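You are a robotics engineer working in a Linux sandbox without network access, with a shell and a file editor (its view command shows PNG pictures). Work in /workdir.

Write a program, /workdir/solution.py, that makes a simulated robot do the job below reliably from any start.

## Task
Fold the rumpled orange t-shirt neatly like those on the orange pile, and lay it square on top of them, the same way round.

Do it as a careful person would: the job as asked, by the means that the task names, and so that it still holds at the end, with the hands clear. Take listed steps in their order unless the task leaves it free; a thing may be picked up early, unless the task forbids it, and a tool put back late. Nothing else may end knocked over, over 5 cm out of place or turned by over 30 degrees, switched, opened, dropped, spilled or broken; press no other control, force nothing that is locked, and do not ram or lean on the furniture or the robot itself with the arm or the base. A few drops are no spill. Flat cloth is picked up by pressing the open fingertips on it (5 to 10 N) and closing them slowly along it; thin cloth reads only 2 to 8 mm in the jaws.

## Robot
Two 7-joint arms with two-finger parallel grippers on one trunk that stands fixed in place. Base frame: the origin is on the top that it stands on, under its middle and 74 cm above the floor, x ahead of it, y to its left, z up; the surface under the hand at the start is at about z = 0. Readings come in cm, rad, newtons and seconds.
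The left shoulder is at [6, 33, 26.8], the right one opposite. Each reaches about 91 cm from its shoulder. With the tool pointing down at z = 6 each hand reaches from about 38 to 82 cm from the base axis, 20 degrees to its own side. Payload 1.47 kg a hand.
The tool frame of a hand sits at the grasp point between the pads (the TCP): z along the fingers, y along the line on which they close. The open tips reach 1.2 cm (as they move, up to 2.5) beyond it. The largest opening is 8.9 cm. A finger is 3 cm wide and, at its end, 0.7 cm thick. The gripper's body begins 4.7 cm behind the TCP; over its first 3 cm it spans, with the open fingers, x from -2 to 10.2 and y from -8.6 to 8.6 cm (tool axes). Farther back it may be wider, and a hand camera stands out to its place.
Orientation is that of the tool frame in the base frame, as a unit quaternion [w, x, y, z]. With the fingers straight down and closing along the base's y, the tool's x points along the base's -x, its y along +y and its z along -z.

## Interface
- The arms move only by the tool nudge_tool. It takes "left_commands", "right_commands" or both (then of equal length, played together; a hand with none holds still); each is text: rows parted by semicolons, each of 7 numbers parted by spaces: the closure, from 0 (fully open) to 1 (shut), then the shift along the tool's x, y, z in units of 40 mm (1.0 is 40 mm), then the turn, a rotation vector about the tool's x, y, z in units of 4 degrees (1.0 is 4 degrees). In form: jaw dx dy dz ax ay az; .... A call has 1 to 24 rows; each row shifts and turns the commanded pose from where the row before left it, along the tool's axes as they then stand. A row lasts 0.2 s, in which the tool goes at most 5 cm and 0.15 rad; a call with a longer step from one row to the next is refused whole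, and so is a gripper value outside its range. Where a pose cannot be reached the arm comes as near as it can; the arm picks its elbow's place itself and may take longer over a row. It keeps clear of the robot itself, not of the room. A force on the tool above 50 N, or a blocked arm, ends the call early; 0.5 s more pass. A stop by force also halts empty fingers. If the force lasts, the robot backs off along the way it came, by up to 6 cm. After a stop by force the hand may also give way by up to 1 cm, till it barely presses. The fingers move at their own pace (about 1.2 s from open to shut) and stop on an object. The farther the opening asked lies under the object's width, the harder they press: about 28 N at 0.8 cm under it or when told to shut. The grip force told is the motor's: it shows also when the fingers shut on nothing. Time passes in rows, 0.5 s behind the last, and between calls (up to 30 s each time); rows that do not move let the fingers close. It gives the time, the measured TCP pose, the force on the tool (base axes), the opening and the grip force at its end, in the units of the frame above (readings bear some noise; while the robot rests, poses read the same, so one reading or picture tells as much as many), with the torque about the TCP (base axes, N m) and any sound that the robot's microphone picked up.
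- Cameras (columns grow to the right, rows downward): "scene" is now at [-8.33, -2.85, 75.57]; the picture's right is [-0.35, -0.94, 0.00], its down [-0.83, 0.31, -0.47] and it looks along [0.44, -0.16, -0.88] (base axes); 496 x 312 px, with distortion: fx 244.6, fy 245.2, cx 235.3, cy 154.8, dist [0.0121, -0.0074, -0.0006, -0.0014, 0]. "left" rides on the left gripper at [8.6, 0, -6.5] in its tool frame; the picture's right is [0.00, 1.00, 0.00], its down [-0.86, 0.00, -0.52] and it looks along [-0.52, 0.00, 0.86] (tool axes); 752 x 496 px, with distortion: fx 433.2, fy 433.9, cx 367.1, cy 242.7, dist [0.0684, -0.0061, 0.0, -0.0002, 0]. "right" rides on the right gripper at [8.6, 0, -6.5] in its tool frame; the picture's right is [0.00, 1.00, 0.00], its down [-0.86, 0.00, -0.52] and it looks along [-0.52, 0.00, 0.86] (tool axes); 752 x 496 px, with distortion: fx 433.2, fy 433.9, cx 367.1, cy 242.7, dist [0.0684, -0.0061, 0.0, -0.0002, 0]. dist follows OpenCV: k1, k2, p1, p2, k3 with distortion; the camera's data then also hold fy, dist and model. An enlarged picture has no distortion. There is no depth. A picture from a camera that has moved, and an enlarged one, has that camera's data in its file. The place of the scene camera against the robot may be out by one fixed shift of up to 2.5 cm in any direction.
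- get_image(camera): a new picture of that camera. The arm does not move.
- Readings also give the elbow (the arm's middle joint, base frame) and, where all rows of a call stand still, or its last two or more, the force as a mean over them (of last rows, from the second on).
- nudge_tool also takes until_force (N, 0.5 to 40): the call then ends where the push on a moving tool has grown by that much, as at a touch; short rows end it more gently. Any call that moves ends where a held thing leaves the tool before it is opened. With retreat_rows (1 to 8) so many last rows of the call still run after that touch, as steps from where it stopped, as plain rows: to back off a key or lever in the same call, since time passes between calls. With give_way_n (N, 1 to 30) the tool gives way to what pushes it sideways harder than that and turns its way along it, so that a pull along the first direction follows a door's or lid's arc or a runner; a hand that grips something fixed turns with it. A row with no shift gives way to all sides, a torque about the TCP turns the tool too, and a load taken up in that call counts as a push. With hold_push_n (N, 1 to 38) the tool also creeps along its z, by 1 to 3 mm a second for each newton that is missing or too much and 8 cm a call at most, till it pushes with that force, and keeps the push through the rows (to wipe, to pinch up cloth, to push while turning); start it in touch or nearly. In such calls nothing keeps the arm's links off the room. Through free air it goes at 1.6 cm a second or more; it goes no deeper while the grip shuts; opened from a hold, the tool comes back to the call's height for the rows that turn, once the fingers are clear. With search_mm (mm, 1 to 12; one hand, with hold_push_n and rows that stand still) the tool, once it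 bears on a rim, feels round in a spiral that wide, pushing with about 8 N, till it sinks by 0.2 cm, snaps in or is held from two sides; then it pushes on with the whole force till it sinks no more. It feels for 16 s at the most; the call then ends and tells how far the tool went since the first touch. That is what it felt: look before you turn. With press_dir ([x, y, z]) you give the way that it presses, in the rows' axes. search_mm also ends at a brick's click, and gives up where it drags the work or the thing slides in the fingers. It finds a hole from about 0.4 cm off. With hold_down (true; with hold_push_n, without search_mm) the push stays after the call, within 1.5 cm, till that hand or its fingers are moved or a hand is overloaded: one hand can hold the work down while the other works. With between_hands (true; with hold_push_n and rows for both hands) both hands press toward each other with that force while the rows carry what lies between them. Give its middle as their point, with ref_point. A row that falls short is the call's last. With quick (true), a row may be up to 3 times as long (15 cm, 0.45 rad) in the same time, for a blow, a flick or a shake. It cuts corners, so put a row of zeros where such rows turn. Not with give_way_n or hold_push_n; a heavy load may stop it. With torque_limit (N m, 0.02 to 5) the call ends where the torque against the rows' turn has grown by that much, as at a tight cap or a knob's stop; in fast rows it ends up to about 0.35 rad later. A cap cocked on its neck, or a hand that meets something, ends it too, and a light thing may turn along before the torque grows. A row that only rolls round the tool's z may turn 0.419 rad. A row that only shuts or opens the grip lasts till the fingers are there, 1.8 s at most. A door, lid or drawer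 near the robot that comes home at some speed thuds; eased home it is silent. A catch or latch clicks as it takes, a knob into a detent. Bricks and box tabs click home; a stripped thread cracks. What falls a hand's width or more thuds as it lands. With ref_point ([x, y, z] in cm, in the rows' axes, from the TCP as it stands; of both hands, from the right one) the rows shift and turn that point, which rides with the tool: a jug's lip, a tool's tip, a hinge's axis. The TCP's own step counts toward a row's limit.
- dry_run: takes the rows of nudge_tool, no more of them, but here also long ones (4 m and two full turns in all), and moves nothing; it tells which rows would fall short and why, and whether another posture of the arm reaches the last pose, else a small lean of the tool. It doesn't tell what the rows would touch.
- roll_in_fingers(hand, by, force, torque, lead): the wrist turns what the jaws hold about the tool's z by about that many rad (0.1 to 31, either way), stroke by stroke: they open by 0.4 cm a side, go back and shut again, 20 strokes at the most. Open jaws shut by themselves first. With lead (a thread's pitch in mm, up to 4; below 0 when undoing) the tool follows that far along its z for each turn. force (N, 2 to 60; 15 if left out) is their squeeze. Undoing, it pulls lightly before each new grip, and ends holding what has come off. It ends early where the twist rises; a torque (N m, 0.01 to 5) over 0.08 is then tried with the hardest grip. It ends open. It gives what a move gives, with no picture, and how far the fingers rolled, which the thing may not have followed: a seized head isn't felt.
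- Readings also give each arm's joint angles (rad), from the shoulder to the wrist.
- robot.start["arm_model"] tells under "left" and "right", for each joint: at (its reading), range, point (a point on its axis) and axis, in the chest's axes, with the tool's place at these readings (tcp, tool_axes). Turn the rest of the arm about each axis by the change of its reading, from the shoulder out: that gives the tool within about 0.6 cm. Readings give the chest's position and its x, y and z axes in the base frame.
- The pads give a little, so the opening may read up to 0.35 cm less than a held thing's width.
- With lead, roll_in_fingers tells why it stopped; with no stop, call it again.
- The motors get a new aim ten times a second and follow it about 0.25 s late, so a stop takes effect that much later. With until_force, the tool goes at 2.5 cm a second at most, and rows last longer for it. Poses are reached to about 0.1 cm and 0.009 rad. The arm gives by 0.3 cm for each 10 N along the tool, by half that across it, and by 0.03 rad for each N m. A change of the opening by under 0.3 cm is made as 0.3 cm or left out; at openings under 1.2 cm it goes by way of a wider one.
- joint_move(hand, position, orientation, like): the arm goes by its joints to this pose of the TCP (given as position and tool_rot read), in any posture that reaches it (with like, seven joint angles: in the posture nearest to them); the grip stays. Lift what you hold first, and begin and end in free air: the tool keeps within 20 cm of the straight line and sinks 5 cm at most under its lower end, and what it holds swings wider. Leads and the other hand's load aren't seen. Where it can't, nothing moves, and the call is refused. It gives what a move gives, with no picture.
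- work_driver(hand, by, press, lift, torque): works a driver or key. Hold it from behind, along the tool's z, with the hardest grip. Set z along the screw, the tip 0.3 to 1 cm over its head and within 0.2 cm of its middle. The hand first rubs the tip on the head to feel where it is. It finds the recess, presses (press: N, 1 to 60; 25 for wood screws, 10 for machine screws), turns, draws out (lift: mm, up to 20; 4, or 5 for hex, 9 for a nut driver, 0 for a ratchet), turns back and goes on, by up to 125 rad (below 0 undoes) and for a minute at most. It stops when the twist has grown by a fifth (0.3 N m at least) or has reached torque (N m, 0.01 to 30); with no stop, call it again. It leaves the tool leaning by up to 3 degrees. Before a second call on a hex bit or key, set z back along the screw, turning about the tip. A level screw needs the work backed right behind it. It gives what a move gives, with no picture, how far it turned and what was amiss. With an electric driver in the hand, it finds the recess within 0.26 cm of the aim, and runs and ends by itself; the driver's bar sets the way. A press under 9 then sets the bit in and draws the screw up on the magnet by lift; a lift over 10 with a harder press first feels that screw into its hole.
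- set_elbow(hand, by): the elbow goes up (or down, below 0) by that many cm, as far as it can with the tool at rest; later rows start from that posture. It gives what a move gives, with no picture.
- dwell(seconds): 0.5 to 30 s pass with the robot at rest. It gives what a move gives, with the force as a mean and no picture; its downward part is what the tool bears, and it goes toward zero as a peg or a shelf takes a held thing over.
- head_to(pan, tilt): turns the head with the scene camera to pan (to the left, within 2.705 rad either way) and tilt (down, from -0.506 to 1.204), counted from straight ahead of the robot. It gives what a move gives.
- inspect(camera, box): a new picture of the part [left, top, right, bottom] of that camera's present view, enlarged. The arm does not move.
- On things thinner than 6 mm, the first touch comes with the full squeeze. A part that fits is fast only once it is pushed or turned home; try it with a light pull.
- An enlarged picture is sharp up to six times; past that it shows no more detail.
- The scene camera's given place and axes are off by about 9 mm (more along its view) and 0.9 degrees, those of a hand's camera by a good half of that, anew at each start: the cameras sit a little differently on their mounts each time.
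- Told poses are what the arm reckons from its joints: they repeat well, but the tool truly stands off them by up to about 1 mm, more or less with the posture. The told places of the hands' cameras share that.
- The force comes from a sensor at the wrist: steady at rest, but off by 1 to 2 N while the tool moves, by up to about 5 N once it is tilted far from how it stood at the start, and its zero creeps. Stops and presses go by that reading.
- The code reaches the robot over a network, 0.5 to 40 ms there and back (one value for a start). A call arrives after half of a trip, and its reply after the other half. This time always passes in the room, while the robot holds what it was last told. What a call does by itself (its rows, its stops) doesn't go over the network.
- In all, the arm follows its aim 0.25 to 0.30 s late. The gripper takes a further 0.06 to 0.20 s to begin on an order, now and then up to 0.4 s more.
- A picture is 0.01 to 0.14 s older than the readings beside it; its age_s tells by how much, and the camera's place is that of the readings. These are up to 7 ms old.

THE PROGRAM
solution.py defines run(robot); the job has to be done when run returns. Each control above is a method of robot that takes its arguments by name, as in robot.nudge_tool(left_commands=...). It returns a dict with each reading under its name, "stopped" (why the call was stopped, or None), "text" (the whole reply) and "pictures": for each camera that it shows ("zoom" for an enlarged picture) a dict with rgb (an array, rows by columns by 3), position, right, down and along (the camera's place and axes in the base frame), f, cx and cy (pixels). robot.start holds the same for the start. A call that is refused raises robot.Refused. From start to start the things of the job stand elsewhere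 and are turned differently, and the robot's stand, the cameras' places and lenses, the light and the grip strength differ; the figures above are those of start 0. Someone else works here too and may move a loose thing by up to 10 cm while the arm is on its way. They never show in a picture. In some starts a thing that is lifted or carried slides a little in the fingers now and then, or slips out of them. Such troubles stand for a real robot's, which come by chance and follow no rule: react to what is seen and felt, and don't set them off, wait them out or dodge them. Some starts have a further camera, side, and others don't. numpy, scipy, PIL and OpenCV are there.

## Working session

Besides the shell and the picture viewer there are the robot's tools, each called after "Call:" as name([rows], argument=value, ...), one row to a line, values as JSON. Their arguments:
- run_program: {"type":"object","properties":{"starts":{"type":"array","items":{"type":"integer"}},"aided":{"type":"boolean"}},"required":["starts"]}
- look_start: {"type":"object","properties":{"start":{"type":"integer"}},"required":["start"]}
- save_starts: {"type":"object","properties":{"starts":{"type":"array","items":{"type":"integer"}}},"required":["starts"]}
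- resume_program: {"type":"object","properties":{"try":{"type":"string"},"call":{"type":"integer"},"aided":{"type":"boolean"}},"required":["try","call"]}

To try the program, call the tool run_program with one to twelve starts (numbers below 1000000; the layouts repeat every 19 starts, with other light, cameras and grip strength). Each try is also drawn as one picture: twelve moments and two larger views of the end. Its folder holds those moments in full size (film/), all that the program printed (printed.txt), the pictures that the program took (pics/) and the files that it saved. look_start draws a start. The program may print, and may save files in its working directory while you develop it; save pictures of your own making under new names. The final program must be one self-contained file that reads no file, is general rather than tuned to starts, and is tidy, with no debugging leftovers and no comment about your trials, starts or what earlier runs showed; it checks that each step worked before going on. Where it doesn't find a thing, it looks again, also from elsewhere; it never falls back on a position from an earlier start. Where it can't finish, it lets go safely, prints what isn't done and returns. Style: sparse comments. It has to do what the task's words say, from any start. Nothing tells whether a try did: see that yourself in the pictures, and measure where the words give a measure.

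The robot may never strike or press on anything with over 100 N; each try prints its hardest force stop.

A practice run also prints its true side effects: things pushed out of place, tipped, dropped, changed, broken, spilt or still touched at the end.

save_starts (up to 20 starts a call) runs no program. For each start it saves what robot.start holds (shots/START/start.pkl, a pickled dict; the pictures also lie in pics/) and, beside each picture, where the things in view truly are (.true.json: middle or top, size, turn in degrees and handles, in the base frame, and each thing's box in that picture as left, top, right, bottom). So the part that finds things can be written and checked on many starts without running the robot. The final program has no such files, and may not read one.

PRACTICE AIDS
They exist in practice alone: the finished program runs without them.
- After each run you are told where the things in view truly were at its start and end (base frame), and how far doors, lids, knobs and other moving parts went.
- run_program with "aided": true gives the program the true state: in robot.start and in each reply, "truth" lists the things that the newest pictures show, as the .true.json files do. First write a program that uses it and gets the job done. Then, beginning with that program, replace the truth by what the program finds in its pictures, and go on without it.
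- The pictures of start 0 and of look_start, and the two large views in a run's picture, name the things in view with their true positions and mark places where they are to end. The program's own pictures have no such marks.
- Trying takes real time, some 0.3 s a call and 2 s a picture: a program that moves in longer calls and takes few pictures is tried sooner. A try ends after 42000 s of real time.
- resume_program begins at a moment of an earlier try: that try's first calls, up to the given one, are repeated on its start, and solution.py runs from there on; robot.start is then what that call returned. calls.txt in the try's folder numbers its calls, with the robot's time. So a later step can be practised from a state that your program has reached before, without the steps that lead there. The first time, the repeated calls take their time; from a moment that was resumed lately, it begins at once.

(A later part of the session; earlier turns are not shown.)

```bash
cd /workdir; cat src/a_motion.py
```

```text
"""Spread a rumpled t-shirt, fold it like those on the pile and lay it on them. Lengths in cm, angles in degrees."""
from itertools import combinations

import cv2
import numpy as np
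from scipy.optimize import least_squares
from scipy.spatial.transform import Rotation as Rot

HANDS = ("left", "right")
OTHER = {"left": "right", "right": "left"}
SIGN = {"left": 1, "right": -1}
BASE = {"left": np.array([6.0, 33.0]), "right": np.array([6.0, -33.0])}
USUAL_BEARING = {"left": 25, "right": 5}
DOWN = np.diag([-1.0, 1.0, -1.0])
SPAN = 8.88
TIP = 2.43
LEANS = np.arange(-60, 80, 0.25)


class Setback(Exception):
    """A step did not work; the job goes on from a fresh look."""


class Missed(Setback):
    """A pinch took no cloth; the shirt lies as before."""


class Lost(Setback):
    """The shirt has to be looked for on the pile."""


class GiveUp(Exception):
    """The job cannot be finished."""


def unit(v):
    v = np.asarray(v, float)
    return v / (np.linalg.norm(v) + 1e-9)


def heading(v):
    return float(np.degrees(np.arctan2(v[1], v[0])))


def way(angle):
    return np.array([np.cos(np.radians(angle)), np.sin(np.radians(angle))])


def across(v):
    return np.array([-v[1], v[0]])


def wrap(angle):
    return (angle + 180) % 360 - 180


def dist(a, b):
    return float(np.hypot(a[0] - b[0], a[1] - b[1]))


def pose(xy, z, yaw, lean=(0, 0), gap=SPAN):
    """Place of the shut fingertips, yaw (180: camera ahead), lean of the fingers toward x and y, opening."""
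    return np.array([xy[0], xy[1], z, yaw, lean[0], lean[1], gap], float)


def change(p, xy=None, z=None, yaw=None, lean=None, gap=None):
    p = p.copy()
    for part, value in ((slice(0, 2), xy), (2, z), (3, yaw), (slice(4, 6), lean), (6, gap)):
        if value is not None:
            p[part] = value
    return p


def leaning(lean):
    return Rot.from_rotvec([lean[1], -lean[0], 0], degrees=True)


def axes(p):
    return (leaning(p[4:6]) * Rot.from_euler("z", p[3], degrees=True)).as_matrix() @ DOWN


def bearing(hand, xy):
    return heading(np.asarray(xy[:2]) - BASE[hand])


def in_reach(hand, p):
    """The pose with its lean changed as little as the arm's reach demands."""
    out = unit(p[:2] - BASE[hand])
    s, c = np.sin(np.radians(LEANS)), np.cos(np.radians(LEANS))
    far, high = dist(p, BASE[hand]) - 29.3 * s - 7.6 * c, p[2] + 29.3 * c - 7.6 * s - 26.8
    miss = np.maximum(np.hypot(far, high) - 62.0, 0) + np.maximum(15.8 - far, 0)
    want = p[4:6] @ out
    best = LEANS[np.argmin(miss * 100 + np.abs(LEANS - want))]
    return change(p, lean=p[4:6] + out * (best - want))


def resting(p, height):
    """The pose lowered till its lower fingertip is at this height."""
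    R = axes(p)
    back = TIP - np.interp(p[6], [0, 2.7, 4.5, 6.5, SPAN], [2.43, 2.5, 2.36, 2.0, 1.22])
    return change(p, z=height + back * R[2, 2] + abs(R[2, 1]) * (p[6] / 2 + 0.6) + abs(R[2, 0]))


class Arms:
    def __init__(self, robot):
        self.robot = robot
        self.state = dict(robot.start)
        self.at = {h: self.measured(h, SPAN if self.width(h) > 2.2 else 0) for h in HANDS}

    def __getitem__(self, hand):
        return self.at[hand]

    def width(self, hand):
        return self.state[hand + "_gripper_width"]

    def force(self, hand):
        return np.array(self.state[hand + "_wrist_force"], float)

    def holds(self, hand):
        return bool(self.at[hand][6] == 0 and 0.08 < self.width(hand) < 2.2)

    def tool(self, hand):
        w, x, y, z = self.state[hand + "_tool_rot"]
        return np.array(self.state[hand + "_position"], float), Rot.from_quat([x, y, z, w]).as_matrix()

    def measured(self, hand, gap, near=None):
        tcp, R = self.tool(hand)
        tip = tcp + TIP * R[:, 2]
        lean = unit(R[:2, 2]) * np.degrees(np.arccos(np.clip(-R[2, 2], -1, 1)))
        yaw = heading(-leaning(lean).inv().apply(R[:, 0]))
        if near is None:
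            near = bearing(hand, tip) + 180 + SIGN[hand] * np.degrees(self.state[hand + "_joint angles"][6])
        return pose(tip, tip[2], near + wrap(yaw - near), lean, gap)

    def rows(self, hand, poses):
        tcp, R = self.tool(hand)
        rows = []
        for p in poses:
            S = axes(p)
            goal = p[:3] - TIP * S[:, 2]
            row = np.clip(1 - p[6] / SPAN, 0, 1), *(R.T @ (goal - tcp) / 4), *(Rot.from_matrix(R.T @ S).as_rotvec(degrees=True) / 4)
            rows.append(" ".join("%.4f" % v for v in row))
            tcp, R = goal, S
        return "; ".join(rows)

    def plan(self, goals, step, turn):
        """One pose a row, from where the hands are through their goals, leg by leg together."""
        now = {h: self.at[h] for h in goals}
        paths = {h: [] for h in goals}
        for leg in range(max(map(len, goals.values()))):
            then = {h: in_reach(h, g[min(leg, len(g) - 1)]) for h, g in goals.items()}
            fine, cost = {}, np.zeros(12)
            for h in goals:
                fine[h] = np.array([now[h]] + [in_reach(h, p) for p in np.linspace(now[h], then[h], 13)[1:]])
                R = Rot.from_matrix([axes(p) for p in fine[h]])
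                shifts = np.linalg.norm(np.diff(fine[h][:, :3] - R.apply([0, 0, TIP]), axis=0), axis=1)
                cost = np.max([cost, shifts / step, (R[:-1].inv() * R[1:]).magnitude() / turn], axis=0)
            total = np.r_[0, np.cumsum(cost + 1e-4)]
            marks = np.linspace(0, total[-1], int(np.ceil(total[-1])) + 1)[1:]
            for h in goals:
                paths[h] += list(np.stack([np.interp(marks, total, column) for column in fine[h].T], 1))
            now = then
        return paths

    def go(self, goals, step=4.6, **options):
        """Moves through the poses given for each hand, `step` cm a row. Returns why it was stopped, if it was."""
        goals = {h: g if isinstance(g, list) else [g] for h, g in goals.items()}
        quick = step > 4.8
        if quick:
            options["quick"] = True
        paths = self.plan(goals, step, 0.3 if quick else 0.138)
        while True:
            left = len(next(iter(paths.values())))
            size = -(-left // -(-left // 24))
            commands = {h + "_commands": self.rows(h, path[:size]) for h, path in paths.items()}
            self.state.update(self.robot.nudge_tool(**commands, **options))
            for h, path in paths.items():
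                self.at[h] = self.measured(h, path[size - 1][6], path[size - 1][3])
            if self.state["stopped"] or size == left:
                return self.state["stopped"]
            paths = self.plan({h: path[size:] for h, path in paths.items()}, *((14, 0.43) if quick else (4.95, 0.148)))

    def picture(self, hand):
        self.state.update(self.robot.get_image(camera=hand))
        return self.state["pictures"][hand]

    def fingers(self, hand):
        tcp, R = self.tool(hand)
        half = self.width(hand) / 2
        tip = 1.6 if half > 4 else 2.8
        shape = np.array([(x, y, z) for x in (-1.8, 1.8) for y, z in ((half - 0.3, tip), (half + 1.2, tip), (half - 0.3, -4), (half + 2.6, -4))])
        return [tcp + shape * [1, side, 1] @ R.T for side in (1, -1)]

    def body(self, hand):
        tcp, R = self.tool(hand)
        return tcp + np.array([(x, y, z) for x in (-5, 11.5) for y in (-5.5, 5.5) for z in (-4.5, -26)]) @ R.T

    def centre_elbow(self, hand):
        """Takes out the sideways drift of the elbow; the hand must be in free air."""
        tcp, R = self.tool(hand)
        inward = -SIGN[hand] * bearing(hand, tcp - 27 * R[:, 2])
        twist = (inward - USUAL_BEARING[hand]) / 2
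        if abs(np.degrees(self.state[hand + "_joint angles"][2]) - twist) < 16:
            return
        like = np.radians([inward - twist, -20, twist, 100, 0, 85, inward + SIGN[hand] * (self.at[hand][3] - 180)])
        try:
            self.state.update(self.robot.joint_move(hand=hand, position=tcp.tolist(), orientation=list(self.state[hand + "_tool_rot"]), like=like.tolist()))
        except self.robot.Refused:
            self.state.update(self.robot.set_elbow(hand=hand, by=15))
        self.at[hand] = self.measured(hand, self.at[hand][6], self.at[hand][3])
```

```bash
cd /workdir; cat src/b_vision.py
```

```text
CELL = 0.2
CORNER = np.array([-2.0, -66.0])
GRID = CORNER + CELL * np.indices((390, 640)).transpose(1, 2, 0)

# Half of the flat shirt's outline, across and up from the middle of its hem.
HEM, ARMPIT, CUFF, SLEEVE, SHOULDER, NECK = np.array([(16.1, 0), (16.2, 24.6), (19.8, 24.0), (24.8, 32.5), (15.0, 37.3), (4.8, 41.4)])
CHEST = np.array([0, 29.0])
HEM_PART = np.array([(-HEM[0], 10), -HEM, HEM, (HEM[0], 10)])
CORNER_PART = np.array([(7, 0), HEM, (HEM[0], 12)])
SLEEVE_PART = np.array([ARMPIT - [0, 3], ARMPIT, CUFF, SLEEVE, SHOULDER])
SIDE_PART = np.array([(2, 0), HEM, ARMPIT - [0, 2]])


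class Frame:
    """A place on the table: v runs toward the collar, u to the right of that."""

    def __init__(self, origin, angle):
        self.origin, self.angle = np.array(origin, float), wrap(angle)
        self.up, self.side = way(angle), way(angle - 90)

    def __call__(self, uv):
        return self.origin + np.asarray(uv, float) @ [self.side, self.up]

    def local(self, xy):
        return (np.asarray(xy) - self.origin) @ np.transpose([self.side, self.up])


def project(pic, points):
    q = (points - pic["position"]) @ np.transpose([pic["right"], pic["down"], pic["along"]])
    depth = np.maximum(q[..., 2], 0.5)
    x, y = np.clip(q[..., 0] / depth, -1.5, 1.5), np.clip(q[..., 1] / depth, -1.5, 1.5)
    k1, k2, p1, p2, k3 = pic.get("dist", np.zeros(5))
    r2 = x * x + y * y
    radial = 1 + r2 * (k1 + r2 * (k2 + r2 * k3))
    u = pic["f"] * (x * radial + 2 * p1 * x * y + p2 * (r2 + 2 * x * x)) + pic["cx"]
    v = pic.get("fy", pic["f"]) * (y * radial + p1 * (r2 + 2 * y * y) + 2 * p2 * x * y) + pic["cy"]
    return np.stack([u, v], -1)


def remounted(pic, error):
    """The picture with its camera shifted and turned in its own axes."""
    R = np.array([pic["right"], pic["down"], pic["along"]])
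    right, down, along = Rot.from_rotvec(error[3:], degrees=True).as_matrix() @ R
    return {**pic, "position": pic["position"] + error[:3] @ R, "right": right, "down": down, "along": along}


def features(pic):
    """The sight lines of a picture's features in the camera's axes, and what the features look like."""
    points, looks = cv2.SIFT_create(1500, contrastThreshold=0.02).detectAndCompute(cv2.cvtColor(pic["rgb"], cv2.COLOR_RGB2GRAY), None)
    if len(points) < 2:
        return None, None
    lens = np.array([[pic["f"], 0, pic["cx"]], [0, pic.get("fy", pic["f"]), pic["cy"]], [0, 0, 1]])
    flat = cv2.undistortPoints(np.array([[p.pt] for p in points]), lens, np.array(pic.get("dist", np.zeros(5)), float))[:, 0]
    return np.c_[flat, np.ones(len(flat))], looks


def crossing(first, second, errors):
    """By how many pixels pairs of sight lines miss each other, and how far away. Each side is (hand, picture, lines)."""
    origins, ways = [], []
    for hand, pic, lines in (first, second):
        pic = remounted(pic, errors[hand])
        lines = lines @ [pic["right"], pic["down"], pic["along"]]
        origins.append(pic["position"])
        ways.append(lines / np.linalg.norm(lines, axis=1, keepdims=True))
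    base, normal = origins[1] - origins[0], np.cross(*ways)
    size = np.linalg.norm(normal, axis=1) + 1e-9
    ranges = [(np.cross(base, w) * normal).sum(1) / size ** 2 for w in ways]
    return normal @ base / size / np.hypot(*ranges) * pic["f"], np.minimum(*ranges)


def mounting_errors(shots):
    """How each hand's camera sits off its told place, from what several (hand, picture) shots have in common."""
    errors = {h: np.zeros(6) for h in HANDS}
    seen = [(hand, pic, *features(pic)) for hand, pic in shots]
    pairs = []
    for a, b in combinations([s for s in seen if s[2] is not None], 2):
        matches = [(m.queryIdx, m.trainIdx) for m, rival in cv2.BFMatcher().knnMatch(a[3], b[3], k=2) if m.distance < 0.75 * rival.distance]
        if len(matches) > 4 and np.linalg.norm(a[1]["position"] - b[1]["position"]) > 4:
            i, j = np.transpose(matches)
            miss, far = crossing((*a[:2], a[2][i]), (*b[:2], b[2][j]), errors)
            good = (np.abs(miss) < 14) & (far > 20) & (far < 250)
            if good.sum() > 4:
                pairs.append(((*a[:2], a[2][i[good]]), (*b[:2], b[2][j[good]])))

    def misses(x):
        return np.concatenate([crossing(*pair, dict(zip(HANDS, x.reshape(2, 6))))[0] for pair in pairs] + [0.3 * x])

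    return dict(zip(HANDS, least_squares(misses, np.zeros(12), loss="cauchy", f_scale=0.5).x.reshape(2, 6)))


def level_of(pics, middle):
    """The height at which two pictures agree best on the patch around a place."""
    patch = middle + np.mgrid[-7:7:0.15, -7:7:0.15].T

    def agreement(z):
        points = np.dstack([patch, np.full(patch.shape[:2], z)])
        looks = [cv2.remap(p["rgb"][..., 2].astype(np.float32), project(p, points).astype(np.float32), None, cv2.INTER_LINEAR) for p in pics]
        return np.nan_to_num(np.corrcoef(looks[0].ravel(), looks[1].ravel())[0, 1])

    best, level = max((agreement(z), z) for z in np.arange(1, 16, 0.1))
    return level if best > 0.6 else None


def disc(radius):
    return cv2.getStructuringElement(cv2.MORPH_ELLIPSE, (2 * round(radius / CELL) + 1,) * 2)


def grown(mask, radius):
    return (cv2.dilate if radius > 0 else cv2.erode)(mask.astype(np.uint8), disc(abs(radius))) > 0


def area(mask):
    return mask.sum() * CELL ** 2


def sample(field, points):
    cells = ((points - CORNER) / CELL).astype(np.float32).reshape(1, -1, 2)
    return cv2.remap(field.astype(np.float32), cells[..., 1], cells[..., 0], cv2.INTER_LINEAR, borderMode=cv2.BORDER_REPLICATE)[0]


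def block(frame, half, top):
    return np.array([[*frame(half * [u, v]), z] for u in (-1, 1) for v in (-1, 1) for z in (0, top)])


class View:
    """A picture redrawn as a map of the level z; `screens` are convex bodies that hide what is behind them."""

    def __init__(self, pic, z=0.5, screens=()):
        self.pic, self.z = pic, z
        pixels = project(pic, np.dstack([GRID, np.full(GRID.shape[:2], z)])).astype(np.float32)
        clear = np.pad(np.ones(np.subtract(pic["rgb"].shape[:2], 4), np.uint8), 2)
        for body in screens:
            cv2.fillConvexPoly(clear, cv2.convexHull(project(pic, body).astype(np.int32)), 0)
        self.seen = cv2.remap(clear, pixels, None, cv2.INTER_NEAREST) > 0
        rgb = cv2.remap(cv2.GaussianBlur(pic["rgb"].astype(np.float32), (0, 0), 0.7), pixels, None, cv2.INTER_LINEAR) + 1
        plain = self.seen & (np.ptp(rgb, axis=2) < 0.3 * rgb.max(2)) & (rgb.max(2) > 50)
        if plain.any():
            grey = np.median(rgb[plain], axis=0)
            rgb *= grey.mean() / grey
        self.light = rgb.mean(2)
        red, green, blue = rgb.transpose(2, 0, 1)
        orange = self.seen & (red - blue > 0.36 * red + 3) & (red > 1.15 * green) & (green > 0.9 * blue)
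        self.orange = grown(grown(orange, -0.4), 0.4)

    def blobs(self, gap=0.4):
        """The patches of orange cloth, print included, largest first."""
        closed = grown(grown(self.orange, gap), -gap).astype(np.uint8)
        rims = sorted(cv2.findContours(closed, cv2.RETR_EXTERNAL, cv2.CHAIN_APPROX_NONE)[0], key=cv2.contourArea, reverse=True)
        return [cv2.fillPoly(np.zeros_like(closed), [rim], 1) > 0 for rim in rims if cv2.contourArea(rim) * CELL ** 2 > 25]

    def print_on(self, blob):
        return grown(blob, -0.6) & self.seen & ~self.orange & (self.light > 0.9 * np.median(self.light[blob]))

    def folded_shirt(self):
        """The most rectangular patch with a print on it."""
        found = [b for b in self.blobs() if area(b) > 200 and area(self.print_on(b)) > 15 and rectangle(b)[2] > 0.78]
        return max(found, key=lambda b: rectangle(b)[2], default=None)

    def shows_print(self, place):
        spot = self.seen & (np.linalg.norm(GRID - place, axis=2) < 5.5)
        return any(area(spot & self.print_on(blob)) > 5 for blob in self.blobs(3))

    def table_edge(self):
        """How far ahead the smooth top gives way to the floor."""
        light = cv2.GaussianBlur(np.log(self.light), (0, 0), 2, sigmaY=0.7)
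        rough = np.abs(light - cv2.GaussianBlur(light, (1, 9), 0))
        bare = grown(self.seen, -1.4) & ~grown(self.orange, 3) & (np.abs(GRID[..., 1] + 5) < 38)
        rows = np.array([np.log(np.median(r[b]) + 1e-4) if b.sum() > 50 else np.nan for r, b in zip(rough, bare)])
        steps = np.array([rows[i:i + 15].mean() - rows[i - 15:i].mean() if GRID[i, 0, 0] > 35 else 0 for i in range(len(rows) - 15)])
        best = np.argmax(np.nan_to_num(steps))
        return float(GRID[best, 0, 0] + 1.2) if steps[best] > 0.5 else None


def rectangle(blob):
    """The middle and heading of the long axis, the size, and how well the patch fills it."""
    middle, size, angle = cv2.minAreaRect(GRID[blob].astype(np.float32))
    frame = Frame(middle, angle if size[0] > size[1] else angle + 90)
    return frame, np.sort(size), area(blob) / np.prod(np.add(size, CELL))


def collar_first(view, blob, frame, size):
    """The frame turned toward the end of a folded shirt that shows the collar's seams."""
    seams = np.hypot(*np.gradient(cv2.GaussianBlur(np.log(view.light), (0, 0), 0.8)))
    u, v = frame.local(GRID).transpose(2, 0, 1)
    cloth = grown(blob, -1.0) & ~grown(view.print_on(blob), 1.0) & (np.abs(u) < 0.3 * size[0])
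    ends = [np.mean(seams[cloth & (sign * v > 0.25 * size[1])]) for sign in (1, -1)]
    return Frame(frame.origin, frame.angle + 180 * (ends[1] > ends[0]))


def locate(mask, points, angle):
    """The frame, turned little from this angle, that lays the (u, v) points best on the mask, and the share that hit it."""
    field, fits = cv2.GaussianBlur(mask.astype(np.float32), (0, 0), 1), []
    for turned in angle + np.arange(-30, 31, 1.5):
        stencil = np.zeros((161, 161), np.float32)
        np.add.at(stencil, tuple((Frame((0, 0), turned)(points) / CELL + 80).round().astype(int).clip(0, 160).T), 1 / len(points))
        hits = cv2.filter2D(field, -1, stencil, borderType=cv2.BORDER_CONSTANT)
        fits.append((hits.max(), turned, np.unravel_index(hits.argmax(), hits.shape)))
    share, turned, cell = max(fits)
    return Frame(GRID[cell], turned), share


def spaced(line):
    """Points along a counter-clockwise line, and the outward normal at each."""
    counts = [(a, b, max(1, round(dist(a, b) / 0.8))) for a, b in zip(line, line[1:])]
    return (np.vstack([np.linspace(a, b, 2 * n + 1)[1::2] for a, b, n in counts]),
            np.vstack([np.tile(-across(unit(b - a)), (n, 1)) for a, b, n in counts]))


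class Shape:
    """The shirt's patch on the table, of which only the `known` part shows."""

    def __init__(self, cloth, known):
        self.cloth, self.known, self.points = cloth, known, GRID[cloth]
        inside = cv2.distanceTransform((cloth | ~known).astype(np.uint8), cv2.DIST_L2, 5)
        outside = cv2.distanceTransform((~cloth).astype(np.uint8), cv2.DIST_L2, 5)
        self.beyond = (outside - inside + np.where(cloth, 0.5, -0.5)) * CELL
        self.sure = grown(known, -0.6).astype(np.float32)

    def tip(self, direction):
        """The end of the cloth in a direction, and the way in which that corner points."""
        reach = self.points @ direction
        end = self.points[reach > reach.max() - 0.35].mean(0)
        end = self.points[np.argmin(np.linalg.norm(self.points - end, axis=1))]
        return end, unit(end - self.points[np.linalg.norm(self.points - end, axis=1) < 4.5].mean(0))

    def tips(self):
        """The corners that stick out in plain view, the farthest from the middle first."""
        middle, found = self.points.mean(0), []
        for end, outward in sorted((self.tip(way(a)) for a in range(0, 360, 15)), key=lambda t: 0.1 * t[0][0] - dist(t[0], middle)):
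            if sample(self.sure, end + outward)[0] > 0.5 and all(dist(end, t[0]) > 6 for t in found):
                found.append((end, outward))
        return found

    def misses(self, frame, rim):
        points = frame(rim)
        return sample(self.beyond, points), sample(self.sure, points) > 0.5

    def misfit(self, frame, rim, normals, unknown):
        gap, sure = self.misses(frame, rim)
        facing = self.misses(frame, rim - 0.8 * normals)[0] < gap - 0.45
        return np.where(sure, np.where(facing, np.minimum(np.abs(gap), 1.5), 1.5), unknown).mean()

    def find(self, line, corner, side=1, near=None, unknown=0.7):
        """The frame that lays a stretch of the flat shirt's outline best on the rim, and the mean miss."""
        (rim, normals), corner = spaced(line[::side] * [side, 1]), corner * [side, 1]

        def frame(x):
            return Frame(x[:2] - Frame((0, 0), x[2])(corner), x[2])

        def cost(x):
            return self.misfit(frame(x), rim, normals, unknown)

        def gaps(x):
            return np.prod(self.misses(frame(x), rim), axis=0)

        def slopes(x):
            return np.transpose([(gaps(x + d) - gaps(x - d)) / (2 * d.max()) for d in np.diag([0.2, 0.2, 0.8])])

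        contour = max(cv2.findContours(self.cloth.astype(np.uint8), cv2.RETR_EXTERNAL, cv2.CHAIN_APPROX_NONE)[0], key=len)
        places = list(CORNER + CELL * cv2.approxPolyDP(contour, 0.6 / CELL, True)[:, 0, ::-1])
        angles = range(0, 360, 6)
        if near:
            places = [p for p in places if dist(p, near(corner)) < 6] + [near(corner)]
            angles = near.angle + np.array([-12, -6, 0, 6, 12])
        guesses = sorted((np.r_[p, a] for p in places for a in angles), key=cost)[:6]
        best = min((least_squares(gaps, g, slopes, loss="cauchy", f_scale=0.4, x_scale=[1, 1, 3], max_nfev=20).x for g in guesses), key=cost)
        return frame(best), cost(best)

    def hem(self):
        """The shirt's frame if its hem lies flat."""
        frame, miss = self.find(HEM_PART, HEM)
        return frame if miss < 0.37 else None

    def sleeves(self):
        """For each side on which a sleeve and its shoulder lie flat, the shirt's frame as they tell it."""
        fits = {side: self.find(SLEEVE_PART, SLEEVE, side) for side in (1, -1) if area(self.cloth) > 450}
        return {side: frame for side, (frame, miss) in fits.items()
                if miss < 0.36 and self.find(np.vstack([SLEEVE_PART, NECK]), SLEEVE, side, frame)[1] < 0.39}

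    def hem_corner(self, near, side):
        """The shirt's frame as one hem corner tells it, if that lies flat about where `near` puts it."""
        frame, miss = self.find(CORNER_PART, HEM, side, near, unknown=0.5)
        return frame if miss < 0.33 and dist(frame(HEM * [side, 1]), near(HEM * [side, 1])) < 6 else None

    def extent(self, frame, u=None, v=None):
        """The two ends of the cloth along the line at this u or this v."""
        fixed, at = (0, u) if v is None else (1, v)
        uv = frame.local(self.points)
        line = uv[np.abs(uv[:, fixed] - at) < 1.5, 1 - fixed]
        if not len(line):
            raise Setback("the shirt is out of shape")
        return np.percentile(line, [0.7, 99.3]) + [-0.25, 0.25]
```

```bash
cd /workdir; sed -n 1,270p src/c_skills.py
```

```text
TIME_LIMIT = 700
BITE = 2.2
DEPTH = 31.5
SLEEVE_SPOT, HEM_SPOT = np.array([24.6, 31.7]), np.array([16.1, 1.7])
# With a side of the shirt in the hands: how far each is from the shirt's middle line, and how near to the robot it may come.
SIDE_REACH, NEAREST = {"left": 24.0, "right": 14.2}, {"left": 11.5, "right": 19.0}
PARK = {"left": pose([38, 34], 42, 170, (12, 0)), "right": pose([38, -38], 36, 180, (8, 0))}
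SIDE_TURN = 0
OVERHEAD = pose([41, -15], 53, 180, (23, 0))


def camera_over(xy, height, yaw):
    """The pose from which the hand's camera looks straight down on a place."""
    return pose(xy + 4.2 * way(yaw), height - 11.7, yaw, -24 * way(yaw))


def beside(place, turn):
    """A pose of the left hand, turned sideways, whose camera has the pile in full view."""
    above = np.maximum(place, [32, 22])
    return camera_over(above, 50, bearing("left", above) + turn)


def pull(height):
    """How much farther cloth is drawn along the table when its held edge is raised."""
    return height ** 2 / (height + 9)


def height_for(extra):
    return max((extra + np.sqrt(extra ** 2 + 36 * extra)) / 2, 1.2) if extra > 0 else 1.2


def spot(frame, uv, side):
    """A place on the shirt's side edge and the way out from it."""
    return frame(uv * [side, 1]), side * frame.side


def within_reach(left, right):
    """Whether the arms can be at these two places without crossing."""
    arms = [np.linspace(BASE[h], place, 30) for h, place in zip(HANDS, (left, right))]
    return (np.linalg.norm(arms[0][:, None] - arms[1], axis=2).min() > 17 and min(left[0], right[0]) > 11
            and all(15 < dist(arm[0], arm[-1]) < 78 for arm in arms))


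def arc(start, end, high):
    """Poses that turn a held edge over like a page."""
    path = []
    for angle in np.linspace(0, np.pi, 9)[1:]:
        p = start + (end - start) * (1 - np.cos(angle)) / 2
        path.append(change(p, z=p[2] + max(high - start[2] / 2, 0) * np.sin(angle)))
    return path


class Job:
    def __init__(self, robot):
        self.arms = Arms(robot)
        self.mount = {h: np.zeros(6) for h in HANDS}
        self.edge = self.pile = self.size = self.top = self.emblem = None
        self.tries = 0

    # Looking

    def travel(self, goals):
        """Moves free hands, rising first where they are low."""
        arms = self.arms
        arms.go({h: [change(arms[h], z=max(arms[h][2], 16)), g, g] for h, g in goals.items()}, 11)

    def park(self, **goals):
        self.travel(goals)
        for h in goals:
            self.arms.centre_elbow(h)

    def view(self, hand, z=0.5, behind_pile=True):
        arms = self.arms
        pic = remounted(arms.picture(hand), self.mount[hand])
        screens = arms.fingers(hand)
        if arms.holds(OTHER[hand]) and not arms.holds(hand):
            screens += arms.fingers(OTHER[hand]) + [arms.body(OTHER[hand])]
        if behind_pile:
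            screens.append(block(self.pile, self.size / 2 + 1.3, self.top + 0.3))
        return View(pic, z, screens)

    def shirt(self, view):
        table = (np.abs(GRID[..., 1]) < 55) & (GRID[..., 0] > 0) & (GRID[..., 0] < self.edge + 1)
        blobs = [b & table for b in view.blobs() if area(b & table) > 60]
        return Shape(max(blobs, key=area), view.seen & (GRID[..., 0] < self.edge - 0.3)) if blobs else None

    def look(self, z=0.5):
        """A view from above and the shirt in it. The right hand may keep its hold."""
        if self.arms.state["t"] > TIME_LIMIT:
            raise GiveUp("the time is up")
        places = [("left", [42, -10])] * self.arms.holds("right") + [("right", [41, -15]), ("right", [32, -34]), ("left", [38, 16])]
        for hand, xy in places:
            self.put_down(hand)
            self.park(**{h: change(OVERHEAD, xy=xy) if h == hand else PARK[h] for h in HANDS if not self.arms.holds(h)})
            view = self.view(hand, z)
            shape = self.shirt(view)
            if shape:
                return view, shape
        raise Lost("the shirt is not on the table")

    def survey(self):
        """Lines the hands' cameras up, and finds the table's far edge and the pile."""
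        arms, shots = self.arms, []

        def shoot(**goals):
            self.travel(goals)
            arms.go({h: arms[h] for h in goals})
            shots.extend((h, arms.picture(h)) for h in goals)

        def level_view(index, z):
            hand, pic = shots[index]
            return View(remounted(pic, self.mount[hand]), z)

        for shift in (0, -14, 14):
            self.park(left=pose([42, 25 + shift], 48, 180, (24, 0)), right=pose([44, -20 + shift], 50, 180, (30, 0)))
            view = self.view("left", 5, False)
            blob = view.folded_shirt()
            if blob is not None:
                mark = GRID[view.print_on(blob)].mean(0)
                break
        else:
            raise Setback("the pile is not in view")
        shoot(**arms.at)
        shoot(left=beside(mark, 255), right=pose([38, -24], 46, 265, (5, 0)))
        shoot(left=beside(mark, 95), right=pose([38, -36], 46, 95, (5, 0)))
        shoot(left=pose([40, 10], 46, 95, (5, 0)))
        shoot(left=camera_over(mark + [16, 3], 50, 175), right=OVERHEAD)
        self.mount = mounting_errors(shots)
        self.top = level_of([level_view(i, 0).pic for i in (2, 7)], mark)
        if not self.top:
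            raise Setback("the pictures of the pile disagree")
        edges = [e for e in (level_view(i, 0).table_edge() for i in (0, 1, 7, 8)) if e]
        if not edges:
            raise Setback("the table's edge is not in view")
        self.edge = float(np.median(edges))
        for view in (level_view(i, self.top - 0.6) for i in (4, 2)):
            blob = view.folded_shirt()
            if blob is not None:
                frame, self.size, _ = rectangle(blob)
                self.pile = collar_first(view, blob, frame, self.size)
                self.emblem = self.pile.local(GRID[view.print_on(blob)])
                return
        raise Setback("the pile is not in view")

    def top_shirt(self, z):
        """The frame and the patch of the shirt on top of the pile, found by its print."""
        for turn in (95, 255):
            self.travel({"left": beside(self.pile.origin, turn), "right": change(OVERHEAD, xy=[42, -28])})
            view = self.view("left", z, False)
            for blob in view.blobs():
                frame, match = locate(view.print_on(blob), self.emblem, self.pile.angle)
                self.note("print", self.pile.local(frame.origin), wrap(frame.angle - self.pile.angle), match)
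                if match > 0.55:
                    return frame, blob
        return None, None

    def room(self):
        """The y at which the pile begins."""
        return block(self.pile, self.size / 2 + 0.7, 0)[:, 1].min()

    # Gripping

    def grip(self, hand, edge, outward, wish, lean=(0, 0), bite=BITE, gap=4.4, slope=0):
        """Open and shut pose for pinching an edge, at a yaw near `wish`; the jaws turn to stay level where the hand has to lean."""
        lean = in_reach(hand, pose(edge - outward * bite / 2, 0, 0, lean - outward * slope))[4:6]

        def closing(yaw):
            return way(yaw + 90) * np.copysign(1, way(yaw + 90) @ outward)

        def cost(yaw):
            tilt = closing(yaw) @ lean
            return abs(wrap(heading(closing(yaw)) - heading(outward))) + 0.3 * max(abs(yaw - wish) - 45, 0) + 6 * max(-slope - 4 - tilt, tilt - 3, 0)

        yaw = min(bearing(hand, edge) + np.arange(42, 319, 2), key=cost)
        half = gap / 2 * (closing(yaw) @ outward)
        middle = edge + outward * (half - bite)
        middle[0] = min(middle[0], self.edge - 1.2 - gap / 2 * abs(closing(yaw)[0]))
        wide = pose(middle, 0, yaw, lean, gap)
        return wide, change(wide, xy=middle - closing(yaw) * half, gap=0)

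    def pinch(self, grips, thick=0.0, clear=6.0):
        """Presses the open fingertips on the cloth and closes them along it."""
        arms = self.arms
        wide = {h: g[0] for h, g in grips.items()}
        stopped = arms.go({h: [change(arms[h], z=max(arms[h][2], clear + 4)), change(p, z=clear + 6), change(p, z=clear), resting(p, thick + 2.5), resting(p, thick + 2.5)]
                           for h, p in wide.items()}, 9)
        if stopped or any(dist(arms[h], p) > 1.5 for h, p in wide.items()):
            raise Missed(stopped or "a hand fell short of the cloth")
        rest = {h: arms.force(h)[2] for h in grips}
        height = {h: thick + 0.05 for h in grips}
        arms.go({h: [resting(p, height[h] + up) for up in (1.0, 0.3, 0, 0)] for h, p in wide.items()})
        for _ in range(6):
            push = {h: arms.force(h)[2] - rest[h] for h in grips}
            light = [h for h in grips if push[h] < 2.5 and height[h] > -0.05]
            for h in grips:
                height[h] = max(height[h] + np.clip((push[h] - 7) / 25, -0.28, 0.6), -0.1)
            if not light:
                break
            arms.go({h: [resting(p, height[h])] * 2 for h, p in wide.items()})
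        arms.go({h: [resting(a + (b - a) * part, height[h]) for part in (0, 0.35, 0.7, 1, 1)] for h, (a, b) in grips.items()})
        if not all(arms.holds(h) for h in grips):
            self.release({h: np.zeros(2) for h in grips})
            raise Missed("a pinch took no cloth")

    def carry(self, goals, step=6.5):
        """Moves hands that hold the shirt."""
        holding = [h for h in HANDS if self.arms.holds(h)]
        stopped = self.arms.go(goals, step)
        if stopped or not all(self.arms.holds(h) for h in holding):
            raise Setback(stopped or "the shirt slipped from a hand")

    def sweep(self, *stations, step=6.5):
        self.carry({h: [station[h] for station in stations] for h in HANDS}, step)

    def release(self, away, lower=False):
        """Opens each hand and draws it off the cloth in the given direction."""
        paths = {}
        for h, direction in away.items():
            here = change(self.arms[h], z=min(self.arms[h][2], 1.5)) if lower else self.arms[h]
            p = change(here, gap=3.6)
            paths[h] = [here] * lower + [p] + [change(p, xy=p[:2] + out * direction, z=p[2] + up) for out, up in ((1.5, 0.6), (2.5, 3), (2.5, 8))]
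        self.arms.go(paths)

    def put_down(self, *hands):
        """Sets down what these hands hold."""
        away = {h: 0.4 * way(90 * SIGN[h]) for h in hands if self.arms.holds(h)}
        if away:
            self.release(away, lower=True)

    # Spreading

    def take_corner(self, corners, tips):
        """Takes the shirt with the right hand, by a flat hem corner or else by something that sticks out."""
        options = [(c, {}, {}) for c in corners] + [(t, {"bite": 3.0, "gap": 5.4}, {"thick": 0.7, "clear": 10}) for t in tips]
        options = [o for o in options if 15 < dist(o[0][0], BASE["right"]) < 74 and o[0][0][0] > 9]
        if not options:
            raise GiveUp("no part of the shirt can be reached")
        (end, outward), size, depth = options[self.tries % len(options)]
        self.put_down("right")
        self.park(left=PARK["left"], right=pose([38, -26], 28, 180))
        lean = (min(3 * (end[0] - 18), 0), 0)
        self.pinch({"right": self.grip("right", end, outward, bearing("right", end) + 160, lean, **size)}, **depth)

    def hoist(self, hand):
        """Lets the shirt hang from one hand, clear of the pile. Returns the place under it."""
        arms, other, room = self.arms, OTHER[hand], self.room()
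        place = np.array([min(self.edge - 9, 50), min(room - 9, 6)])
        yaw = bearing(hand, place) + np.clip(arms[hand][3] - bearing(hand, arms[hand]), 130, 230)
        high = pose(place, 54, yaw, (10, 0), 0)
        lifted = change(arms[hand], z=max(arms[hand][2], 50 if arms[hand][1] > room - 2 else 25))
        self.carry({hand: [lifted, high, high, high], other: [change(arms[other], z=max(arms[other][2], 20), gap=SPAN), PARK[other]]}, 7.5)
        arms.centre_elbow(other)
        return place

    def bring_back(self):
        """Lays what the left hand holds on the free part of the table."""
        self.hoist("left")
        self.carry({"left": pose([26, -22], 4, 150, (0, 0), 0)})
        self.put_down("left")

    def take_off_pile(self):
        self.travel({"right": PARK["right"]})
        grip = self.grip("left", self.pile([0, -2]), self.pile.side, bearing("left", self.pile.origin) + 180, bite=2.7, gap=5.4)
        self.pinch({"left": grip}, thick=self.top + 2, clear=self.top + 9)
        self.bring_back()

    def lay_by_lowest(self):
        """Hangs the shirt from the right hand, takes what hung lowest with the left, and lays it out between them."""
```

```bash
cd /workdir; sed -n 270,520p src/c_skills.py; cat src/dev.py
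```

```text
        """Hangs the shirt from the right hand, takes what hung lowest with the left, and lays it out between them."""
        start, end = self.hoist("right"), np.array([25, min(self.room() - 52, -39)])
        back = unit(start - end)
        low, watch = pose(end, 17, heading(back) + 90, (0, 0), 0), pose(start + [1, 0] - 7 * back, 38, 180, (18, 0))
        self.carry({"right": [(self.arms["right"] + low) / 2, low, low], "left": [PARK["left"], (PARK["left"] + watch) / 2, watch]}, 6)
        shape = self.shirt(self.view("left"))
        tip, outward = shape.tip(back) if shape else (end, back)
        if dist(tip, end) < 20:
            self.put_down("right")
            raise Missed("the shirt did not unfold")
        self.pinch({"left": self.grip("left", tip, outward, heading(back) + 90)}, thick=0.1)
        self.lay_out(min(dist(tip, end) + 4, 46))

    def lay_out(self, length):
        """Hangs the shirt between the hands and draws it over the far edge onto the table; the left hand then lets go."""
        arms, edge, room = self.arms, self.edge, self.room()

        def line(x, z, lean, y=min(room - 26.5, -12.5)):
            return {h: pose([x, y + SIGN[h] * length / 2], z, 165 + 5 * SIGN[h], (lean, 0), 0) for h in HANDS}

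        self.sweep({h: change(arms[h], z=max(arms[h][2], 14)) for h in HANDS}, line(edge - 12, 44, 15), line(edge + 1, 46, 20), line(edge + 1, 46, 20))
        end = line(23, height_for(23 + DEPTH - min(edge - 3.5, 46)), 0, min(room - 17.5, -11))
        self.sweep(line(edge + 3, 5, 22), line(edge - 8, 4, 15), line(edge - 15, 12, 10), end, end, {**end, "left": line(23, 10, 0)["left"]})
        self.put_down("left")

    def lay_by_side(self, sleeve, corner):
        """Lays the shirt by a sleeve and the hem corner below it; with no `corner`, the right hand has that already.

        Returns the x of its middle line at each hand, if it is face down and still in the hands."""
        arms, edge = self.arms, self.edge
        spots = {"left": sleeve, "right": corner} if corner else {"left": sleeve}
        wish = heading(sleeve[0] - (corner[0] if corner else arms["right"][:2]))
        self.put_down(*spots)
        self.pinch({h: self.grip(h, *s, wish) for h, s in spots.items()})
        ahead, width = SIDE_REACH["left"] - SIDE_REACH["right"], SLEEVE_SPOT[1] - HEM_SPOT[1]
        y = np.clip(self.room() - 1.5 - NECK[1], -40, -28) + HEM_SPOT[1]

        def hands(left, right):
            return {h: pose([x, y + width * (h == "left")], z, 90, (lean, 0), 0) for h, (x, z, lean) in zip(HANDS, (left, right))}

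        def drawn_to(middle):
            xs = {h: max(middle[h] - SIDE_REACH[h], NEAREST[h]) for h in HANDS}
            return hands(*[(xs[h], height_for(xs[h] - middle[h] + SIDE_REACH[h]), -18 * (h == "left")) for h in HANDS])

        hang = hands((edge + 1, 43 + ahead, 20), (edge + 1, 43, 20))
        self.sweep({h: change(arms[h], z=max(arms[h][2], 14)) for h in HANDS}, hands((edge - 14, 40 + ahead, 15), (edge - 10, 40, 15)), hang, hang)
        x = max(edge - 27, 23)
        middle = x + SIDE_REACH["left"] - pull(12)
        self.sweep(hands((edge + 3, 5 + ahead, 20), (edge + 3, 5, 20)), hands((edge - 3 - ahead, 5, 15), (edge - 5, 3, 15)),
                   hands((x, 12, 20), (middle - SIDE_REACH["right"] + pull(4), 4, 5)))
        if self.view("left", 1.0).shows_print([middle, y - HEM_SPOT[1] + CHEST[1]]):
            self.sweep(drawn_to(dict.fromkeys(HANDS, min(edge - SLEEVE[0] - 4, 35))))
            self.put_down(*HANDS)
            return None
        middle = {"left": np.clip(edge - 27.5, 25, 35), "right": np.clip(edge - 27.5, 29, 35)}
        self.sweep(drawn_to(middle))
        return middle

    def held_spot(self, frame, side):
        """Where on the shirt the right hand has hold, as a flat sleeve tells it; u counts toward that sleeve."""
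        hand = self.arms["right"]
        return frame.local(hand[:2] + pull(hand[2]) * unit(hand[:2] - frame(SLEEVE * [side, 1]))) * [side, 1]

    def side_hold(self, view, shape, sleeves):
        """A flat sleeve and the hem corner below it, if possible on the side that turns the shirt face down."""
        face_up = any(view.shows_print(frame(CHEST)) for frame in sleeves.values())
        for side, frame in sorted(sleeves.items(), key=lambda s: s[0], reverse=face_up):
            sleeve, corner = spot(frame, SLEEVE_SPOT, side), shape.hem_corner(frame, side)
            corner = corner and spot(corner, HEM_SPOT, side)
            if self.arms.holds("right") and dist(self.held_spot(frame, side), HEM_SPOT) < 10 and within_reach(sleeve[0], self.arms["right"][:2]):
                return sleeve, None
            if corner and within_reach(sleeve[0], corner[0]):
                return sleeve, corner

    def other_sleeve(self, sleeves):
        """The flat sleeve, if the right hand has the other."""
        for side, frame in sleeves.items() if self.arms.holds("right") else ():
            sleeve = spot(frame, SLEEVE_SPOT, side)
            if dist(self.held_spot(frame, side), SLEEVE_SPOT * [-1, 1]) < 14 and within_reach(sleeve[0], self.arms["right"][:2]):
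                return sleeve

    def spread(self):
        """Lays the shirt out by ever better corners, till it lies face down with its near side in the hands."""
        arms, by_sleeves = self.arms, False
        if arms.holds("left") and not arms.holds("right"):
            self.bring_back()
        if arms.holds("left"):
            self.release({"left": np.zeros(2)})
        if arms.holds("right") and not self.tries:
            self.lay_by_lowest()
        while True:
            view, shape = self.look()
            sleeves = shape.sleeves()
            hold, sleeve = self.side_hold(view, shape, sleeves), self.other_sleeve(sleeves)
            by_sleeves = sleeve and not by_sleeves
            self.note("seen", list(sleeves), *[self.held_spot(f, s) for s, f in sleeves.items()], "side" if hold else "sleeves" if by_sleeves else "corner")
            if hold:
                middle = self.lay_by_side(*hold)
                if middle:
                    return middle
            elif by_sleeves:
                self.pinch({"left": self.grip("left", *sleeve, 140)})
                self.lay_out(44.5)
            else:
                hem = shape.hem()
                corners = [(hem, 1), (hem, -1)] + [(shape.hem_corner(frame, side), side) for side, frame in sleeves.items()]
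                tips = sorted(shape.tips(), key=lambda t: -t[0][0] * arms.holds("right"))
                self.take_corner([spot(frame, HEM_SPOT, side) for frame, side in corners if frame], tips)
                self.lay_by_lowest()
            self.tries = 0

    # Folding

    def fold_near_side(self):
        arms, middle = self.arms, self.spread()
        crease = self.size[0] / 2 + 0.3
        paths = {}
        for h in HANDS:
            flap = SIDE_REACH[h] - crease
            paths[h] = arc(arms[h], change(arms[h], xy=[middle[h] - crease + flap, arms[h][1]], z=1.3, lean=(-25, 0)), 0.7 * flap)
        self.carry(paths, 4.6)
        self.release({h: way(0) for h in HANDS})

    def fold_far_side(self):
        arms, half = self.arms, self.size[0] / 2
        view, shape = self.look()
        frame, miss = shape.find(SIDE_PART, HEM, 1, Frame(shape.tip(way(-45))[0] - [HEM[0], 0], 90), 0.4)
        near = np.array([shape.extent(frame, v=v)[0] for v in (5, 32)])
        collar = [shape.extent(frame, u=u)[1] for u in (-NECK[0], NECK[0])]
        self.note("near fold", frame.origin, frame.angle, miss, near, collar, area(view.print_on(shape.cloth)))
        if miss > 0.35 or np.abs(near + half).max() > 2.7 or min(collar) < NECK[1] - 2 or area(view.print_on(shape.cloth)) > 8:
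            raise Setback("the first side is not folded square")
        width = 2 * half + np.clip(-0.6 * (near[1] + half), -0.8, 0.8)
        crease = [frame([side + width + 0.3, at]) for side, at in zip(near, (5, 32))]
        outward = -across(unit(crease[1] - crease[0]))
        fit, miss = shape.find(SLEEVE_PART, SLEEVE, 1, frame, 0.4)
        self.pinch({"left": self.grip("left", *spot(fit if miss < 0.35 else frame, SLEEVE_SPOT, 1), 90),
                    "right": self.grip("right", *spot(frame, HEM_SPOT, 1), 90)})
        shift = min(35.5, self.edge - 13.5) - crease[0][0] + width / 2
        shift *= shift > 1.5
        paths = {}
        for h in HANDS:
            flap = (arms[h][:2] - crease[0]) @ outward
            start = change(arms[h], xy=arms[h][:2] + shift * outward, z=1.0)
            paths[h] = [start] * 2 + arc(start, change(start, xy=start[:2] - 2 * flap * outward, z=1.7, lean=25 * outward), 0.7 * flap)
        self.carry(paths, 4.6)
        self.release({h: -outward for h in HANDS})

    def folded(self, z):
        """The folded shirt, the frame at its right-hand end, its size, and how well it fills that."""
        shape = self.look(z)[1]
        frame, size, fill = rectangle(shape.cloth)
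        if abs(frame.up[1]) < 0.7:
            frame, size = Frame(frame.origin, frame.angle + 90), size[::-1]
        frame = Frame(frame.origin, frame.angle + 180 * (frame.up[1] < 0))
        self.note("folded", frame.origin, frame.angle, size, fill)
        return shape, Frame(frame([0, -size[1] / 2]), frame.angle), size, fill

    def end_corners(self, shape, frame, hands):
        """For the near and the far hand, the (u, v) of the folded shirt's right-hand end next to a corner."""
        return {h: np.array([u, shape.extent(frame, u=u)[0]]) for h, u in zip(hands, shape.extent(frame, v=4) + [1.9, -1.9])}

    def fold_hem(self):
        arms = self.arms
        shape, frame, (width, length), fill = self.folded(0.9)
        if abs(width - self.size[0] - 0.5) > 3 or abs(length - NECK[1] - 1) > 3.5 or fill < 0.8:
            raise Setback("the sides are not folded square")
        apart = {h: -SIGN[h] * 12 * frame.side for h in HANDS}
        ends = self.end_corners(shape, frame, HANDS[::-1])
        grips = {h: self.grip(h, frame(ends[h]), -frame.up, 180, apart[h]) for h in HANDS}
        yaws = {h: frame.angle + 90 for h in HANDS}
        if abs(grips["left"][0][3] - yaws["left"]) > 35:
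            grips["left"] = self.grip("left", frame(ends["left"] + [1.9, 1.7]), frame.side, 90, -24 * frame.up, slope=10)
            yaws["left"] = grips["left"][0][3] - SIDE_TURN
        self.pinch(grips, thick=0.25)
        crease = length - self.size[1] - 0.9
        paths = {}
        for h in HANDS:
            u, v = frame.local(arms[h][:2])
            end = change(arms[h], xy=frame([u, 2 * crease - v]), z=2.6, yaw=yaws[h], lean=apart[h] - 25 * frame.up)
            paths[h] = arc(arms[h], end, 0.7 * (crease - v))
        self.carry(paths, 4.6)
        self.release({h: frame.up for h in HANDS})

    def stack(self):
        """Takes the folded shirt by its fold, and lays it on the pile with the other face up."""
        self.pile = self.top_shirt(self.top - 0.6)[0] or self.pile
        shape, frame, (width, length), fill = self.folded(1.2)
        if np.abs(np.subtract((width, length), self.size) - 0.5).max() > 3 or fill < 0.78:
            raise Setback("the shirt is not folded square")
        pile, bite, ends = self.pile, 2.8, self.end_corners(shape, frame, HANDS)
        self.pinch({h: self.grip(h, frame(uv), -frame.up, 180, -1.6 * uv[0] * frame.side, bite, 5.5, 20) for h, uv in ends.items()}, thick=0.1)
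        turn = wrap(pile.angle + 180 - frame.angle)

        def held(place, z, lean):
            """Both hands across a frame whose v runs toward the pile's far end."""
            return {h: pose(place([u, 0]), z, place.angle + 90, -1.6 * u * place.side - lean * place.up, 0) for h, (u, _) in ends.items()}

        def over(v, z, lean):
            return held(Frame(pile([0, -v]), frame.angle + turn), self.top + z, lean)

        half = self.size[1] / 2
        start = over(-half - 0.5, length + 1, 15)
        midway = Frame((frame([0, 14]) + pile([0, half])) / 2 + [5, 0], frame.angle + turn / 2)
        self.sweep(held(Frame(frame([0, 9]), frame.angle), 14, -5), held(Frame(frame([0, 15]), frame.angle), length + 6, 0),
                   held(midway, self.top + length + 2, 5), start, start, start)
        end = (length - np.mean([v for _, v in ends.values()])) / 2 - bite + 1.4
        self.sweep(over(-half, length - 4, 15), over(-2, 11, 20), over(end - 3, 4, 28), over(end, 1.5, 30), step=4)
        self.release({h: -pile.up for h in HANDS})

    def check_pile(self):
        frame, blob = self.top_shirt(self.top + 1.6)
        if not frame:
            raise Lost("the shirt's front does not show on the pile")
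        jutting = np.percentile(np.abs(self.pile.local(GRID[blob])), 99.8, axis=0) - self.size / 2
        self.note("on pile", jutting, rectangle(blob)[1:])
        if dist(frame.origin, self.pile([0, 1.5])) > 3.8 or abs(wrap(frame.angle - self.pile.angle)) > 12 or jutting.max() > 2.8:
            raise Lost("the shirt does not lie square on the pile")

    def let_go(self):
        """Opens both hands where they are and clears them away."""
        self.release({h: np.zeros(2) for h in HANDS}, lower=all(self.arms[h][2] < 19 for h in HANDS))
        self.park(**PARK)

    def note(self, *a): pass


def run(robot):
    job = Job(robot)
    steps = [job.survey, job.take_off_pile, job.fold_near_side, job.fold_far_side, job.fold_hem, job.stack, job.check_pile]
    step, setbacks = 0, []
    try:
        while step < len(steps):
            try:
                steps[step]()
                step, job.tries = max(step + 1, 2), 0
            except (Setback, robot.Refused) as setback:
                job.note("SETBACK", setback)
                setbacks.append(type(setback))
                job.tries = job.tries + 1 if isinstance(setback, Missed) else 0
                if len(setbacks) > (25 if step else 2) or setbacks.count(Lost) > 3:
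                    raise GiveUp(setback)
                if isinstance(setback, Lost):
                    step = 1
                elif step == 1 or step > 2 and not 0 < job.tries < 3:
                    step = 2
    except GiveUp as reason:
        print("The shirt is not %s: %s." % ("laid square on the pile" if step > 4 else "folded and not on the pile", reason))
        job.let_go()
    job.park(**PARK)


# ---- development only
import pickle, time, traceback
np.set_printoptions(precision=1, suppress=True, linewidth=250)
T0 = time.time(); LIMIT = 8000; _log = open("log.txt", "w"); _run = run
class TimeUp(Exception): pass
def log(*a): print(*[round(float(x), 2) if isinstance(x, (float, np.floating)) else np.array(x) if isinstance(x, list) else x for x in a], file=_log, flush=True)

class Spy:
    def __init__(s, robot):
        s.r = robot; s.start = robot.start; s.Refused = robot.Refused; s.last = dict(robot.start); s.n = 0; s.stage = ""; s.job = None; s.shirt = None; s.cam = None
        pics = s.start["pictures"]
        if "scene" in pics and "side" not in pics:
            s.cam = ("scene", None); s.call("head_to", pan=-0.1, tilt=1.1)
        for c in ("scene", "side"):
            if c in pics and pics[c]["position"][0] > 300 and pics[c]["position"][1] < 250 and not s.cam:
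                uv = project(pics[c], np.array([[x, y, z] for x in (10, 62) for y in (-48, 45) for z in (-12, 58)], float))
                s.cam = (c, [int(v) for v in (*uv.min(0), *uv.max(0))])
    def call(s, name, **k):
        if time.time() - T0 > LIMIT and s.stage != "end": raise TimeUp()
        try: out = getattr(s.r, name)(**k)
        except s.Refused as e: log("   REFUSED", name, str(e)[:300]); raise
        s.n += 1; s.last.update(out)
        s.shirt = next((t for t in out.get("truth") or [] if t["name"] == "orange t-shirt"), s.shirt)
        if name in ("nudge_tool", "joint_move", "set_elbow"):
            o = s.last; rows = max([v.count(";") + 1 for v in k.values() if isinstance(v, str)], default=0)
            log(f"   #{s.n} {name[:5]}{rows} t={o['t']:.1f} r={time.time() - T0:.0f}", *[f"{h[0]}{np.array(o[h + '_position'])} F{np.array(o[h + '_wrist_force'])} w{o[h + '_gripper_width']} q{np.array(o[h + '_joint angles'])}" for h in HANDS],
                (o["stopped"] or "")[:110], *[l[:200] for l in o["text"].split("\n") if "short" in l or "sound" in l or "thud" in l])
            if name == "nudge_tool" and s.stage not in ("survey", "") and min(o[h + "_gripper_width"] for h in HANDS) < 4: s.shot()
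        if name == "get_image" and k["camera"] in HANDS:
            j = s.job; o = s.last
            pickle.dump({"pic": out["pictures"][k["camera"]], "truth": out.get("truth"), "state": {a: v for a, v in o.items() if a not in ("pictures", "truth")}, "hand": k["camera"],
                         "job": j and {a: v if a != "pile" or v is None else (v.origin, v.angle) for a, v in vars(j).items() if a != "arms"}}, open(f"v{s.n:03d}_{s.stage}.pkl", "wb"))
        return out
    def shot(s):
        if not s.cam: return
        n = s.n
        out = s.call("inspect", camera=s.cam[0], box=s.cam[1]) if s.cam[1] else s.call("get_image", camera=s.cam[0])
        cv2.imwrite(f"s{n:03d}_{s.stage}.jpg", out["pictures"]["zoom" if s.cam[1] else s.cam[0]]["rgb"][:, :, ::-1])
    def __getattr__(s, name): return lambda **k: s.call(name, **k)

def run(robot):
    spy = Spy(robot)
    Job.note = lambda self, *a: log("NOTE", *a)
    def hook(name):
        f = getattr(Job, name)
        def g(self, *a, **k):
            spy.job = self; before, spy.stage = spy.stage, name; r = "FAIL"
            try: r = f(self, *a, **k); return r
            finally:
                t = spy.shirt
                log(f"{name} ->", r if isinstance(r, (str, bool, float, np.bool_)) else "", f"t={spy.last['t']:.0f}", *([f"hem {t['own_corners'][:2]} sleeves {t['own_corners'][2:]} neck {t['neck']} open {t['lies_open']} top {t['top_z']}"] if t and "own_corners" in t else []))
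                spy.stage = before
        setattr(Job, name, g)
    for name in STAGES: hook(name)
    try: _run(spy)
    except TimeUp: log("TIME UP")
    except Exception: log(traceback.format_exc()); print(traceback.format_exc()[-600:])
    spy.stage = "end"
    try:
        j = spy.job
        if not any(j.arms.holds(h) for h in HANDS):
            j.travel({"left": beside(j.pile.origin, 95), "right": change(OVERHEAD, xy=[42, -26])}); j.arms.picture("right"); j.arms.picture("left")
            log("TRUTH", spy.last.get("truth"))
    except Exception: log(traceback.format_exc())
STAGES = "survey take_corner take_off_pile bring_back lay_by_lowest lay_out lay_by_side fold_near_side fold_far_side fold_hem stack check_pile let_go".split()
```

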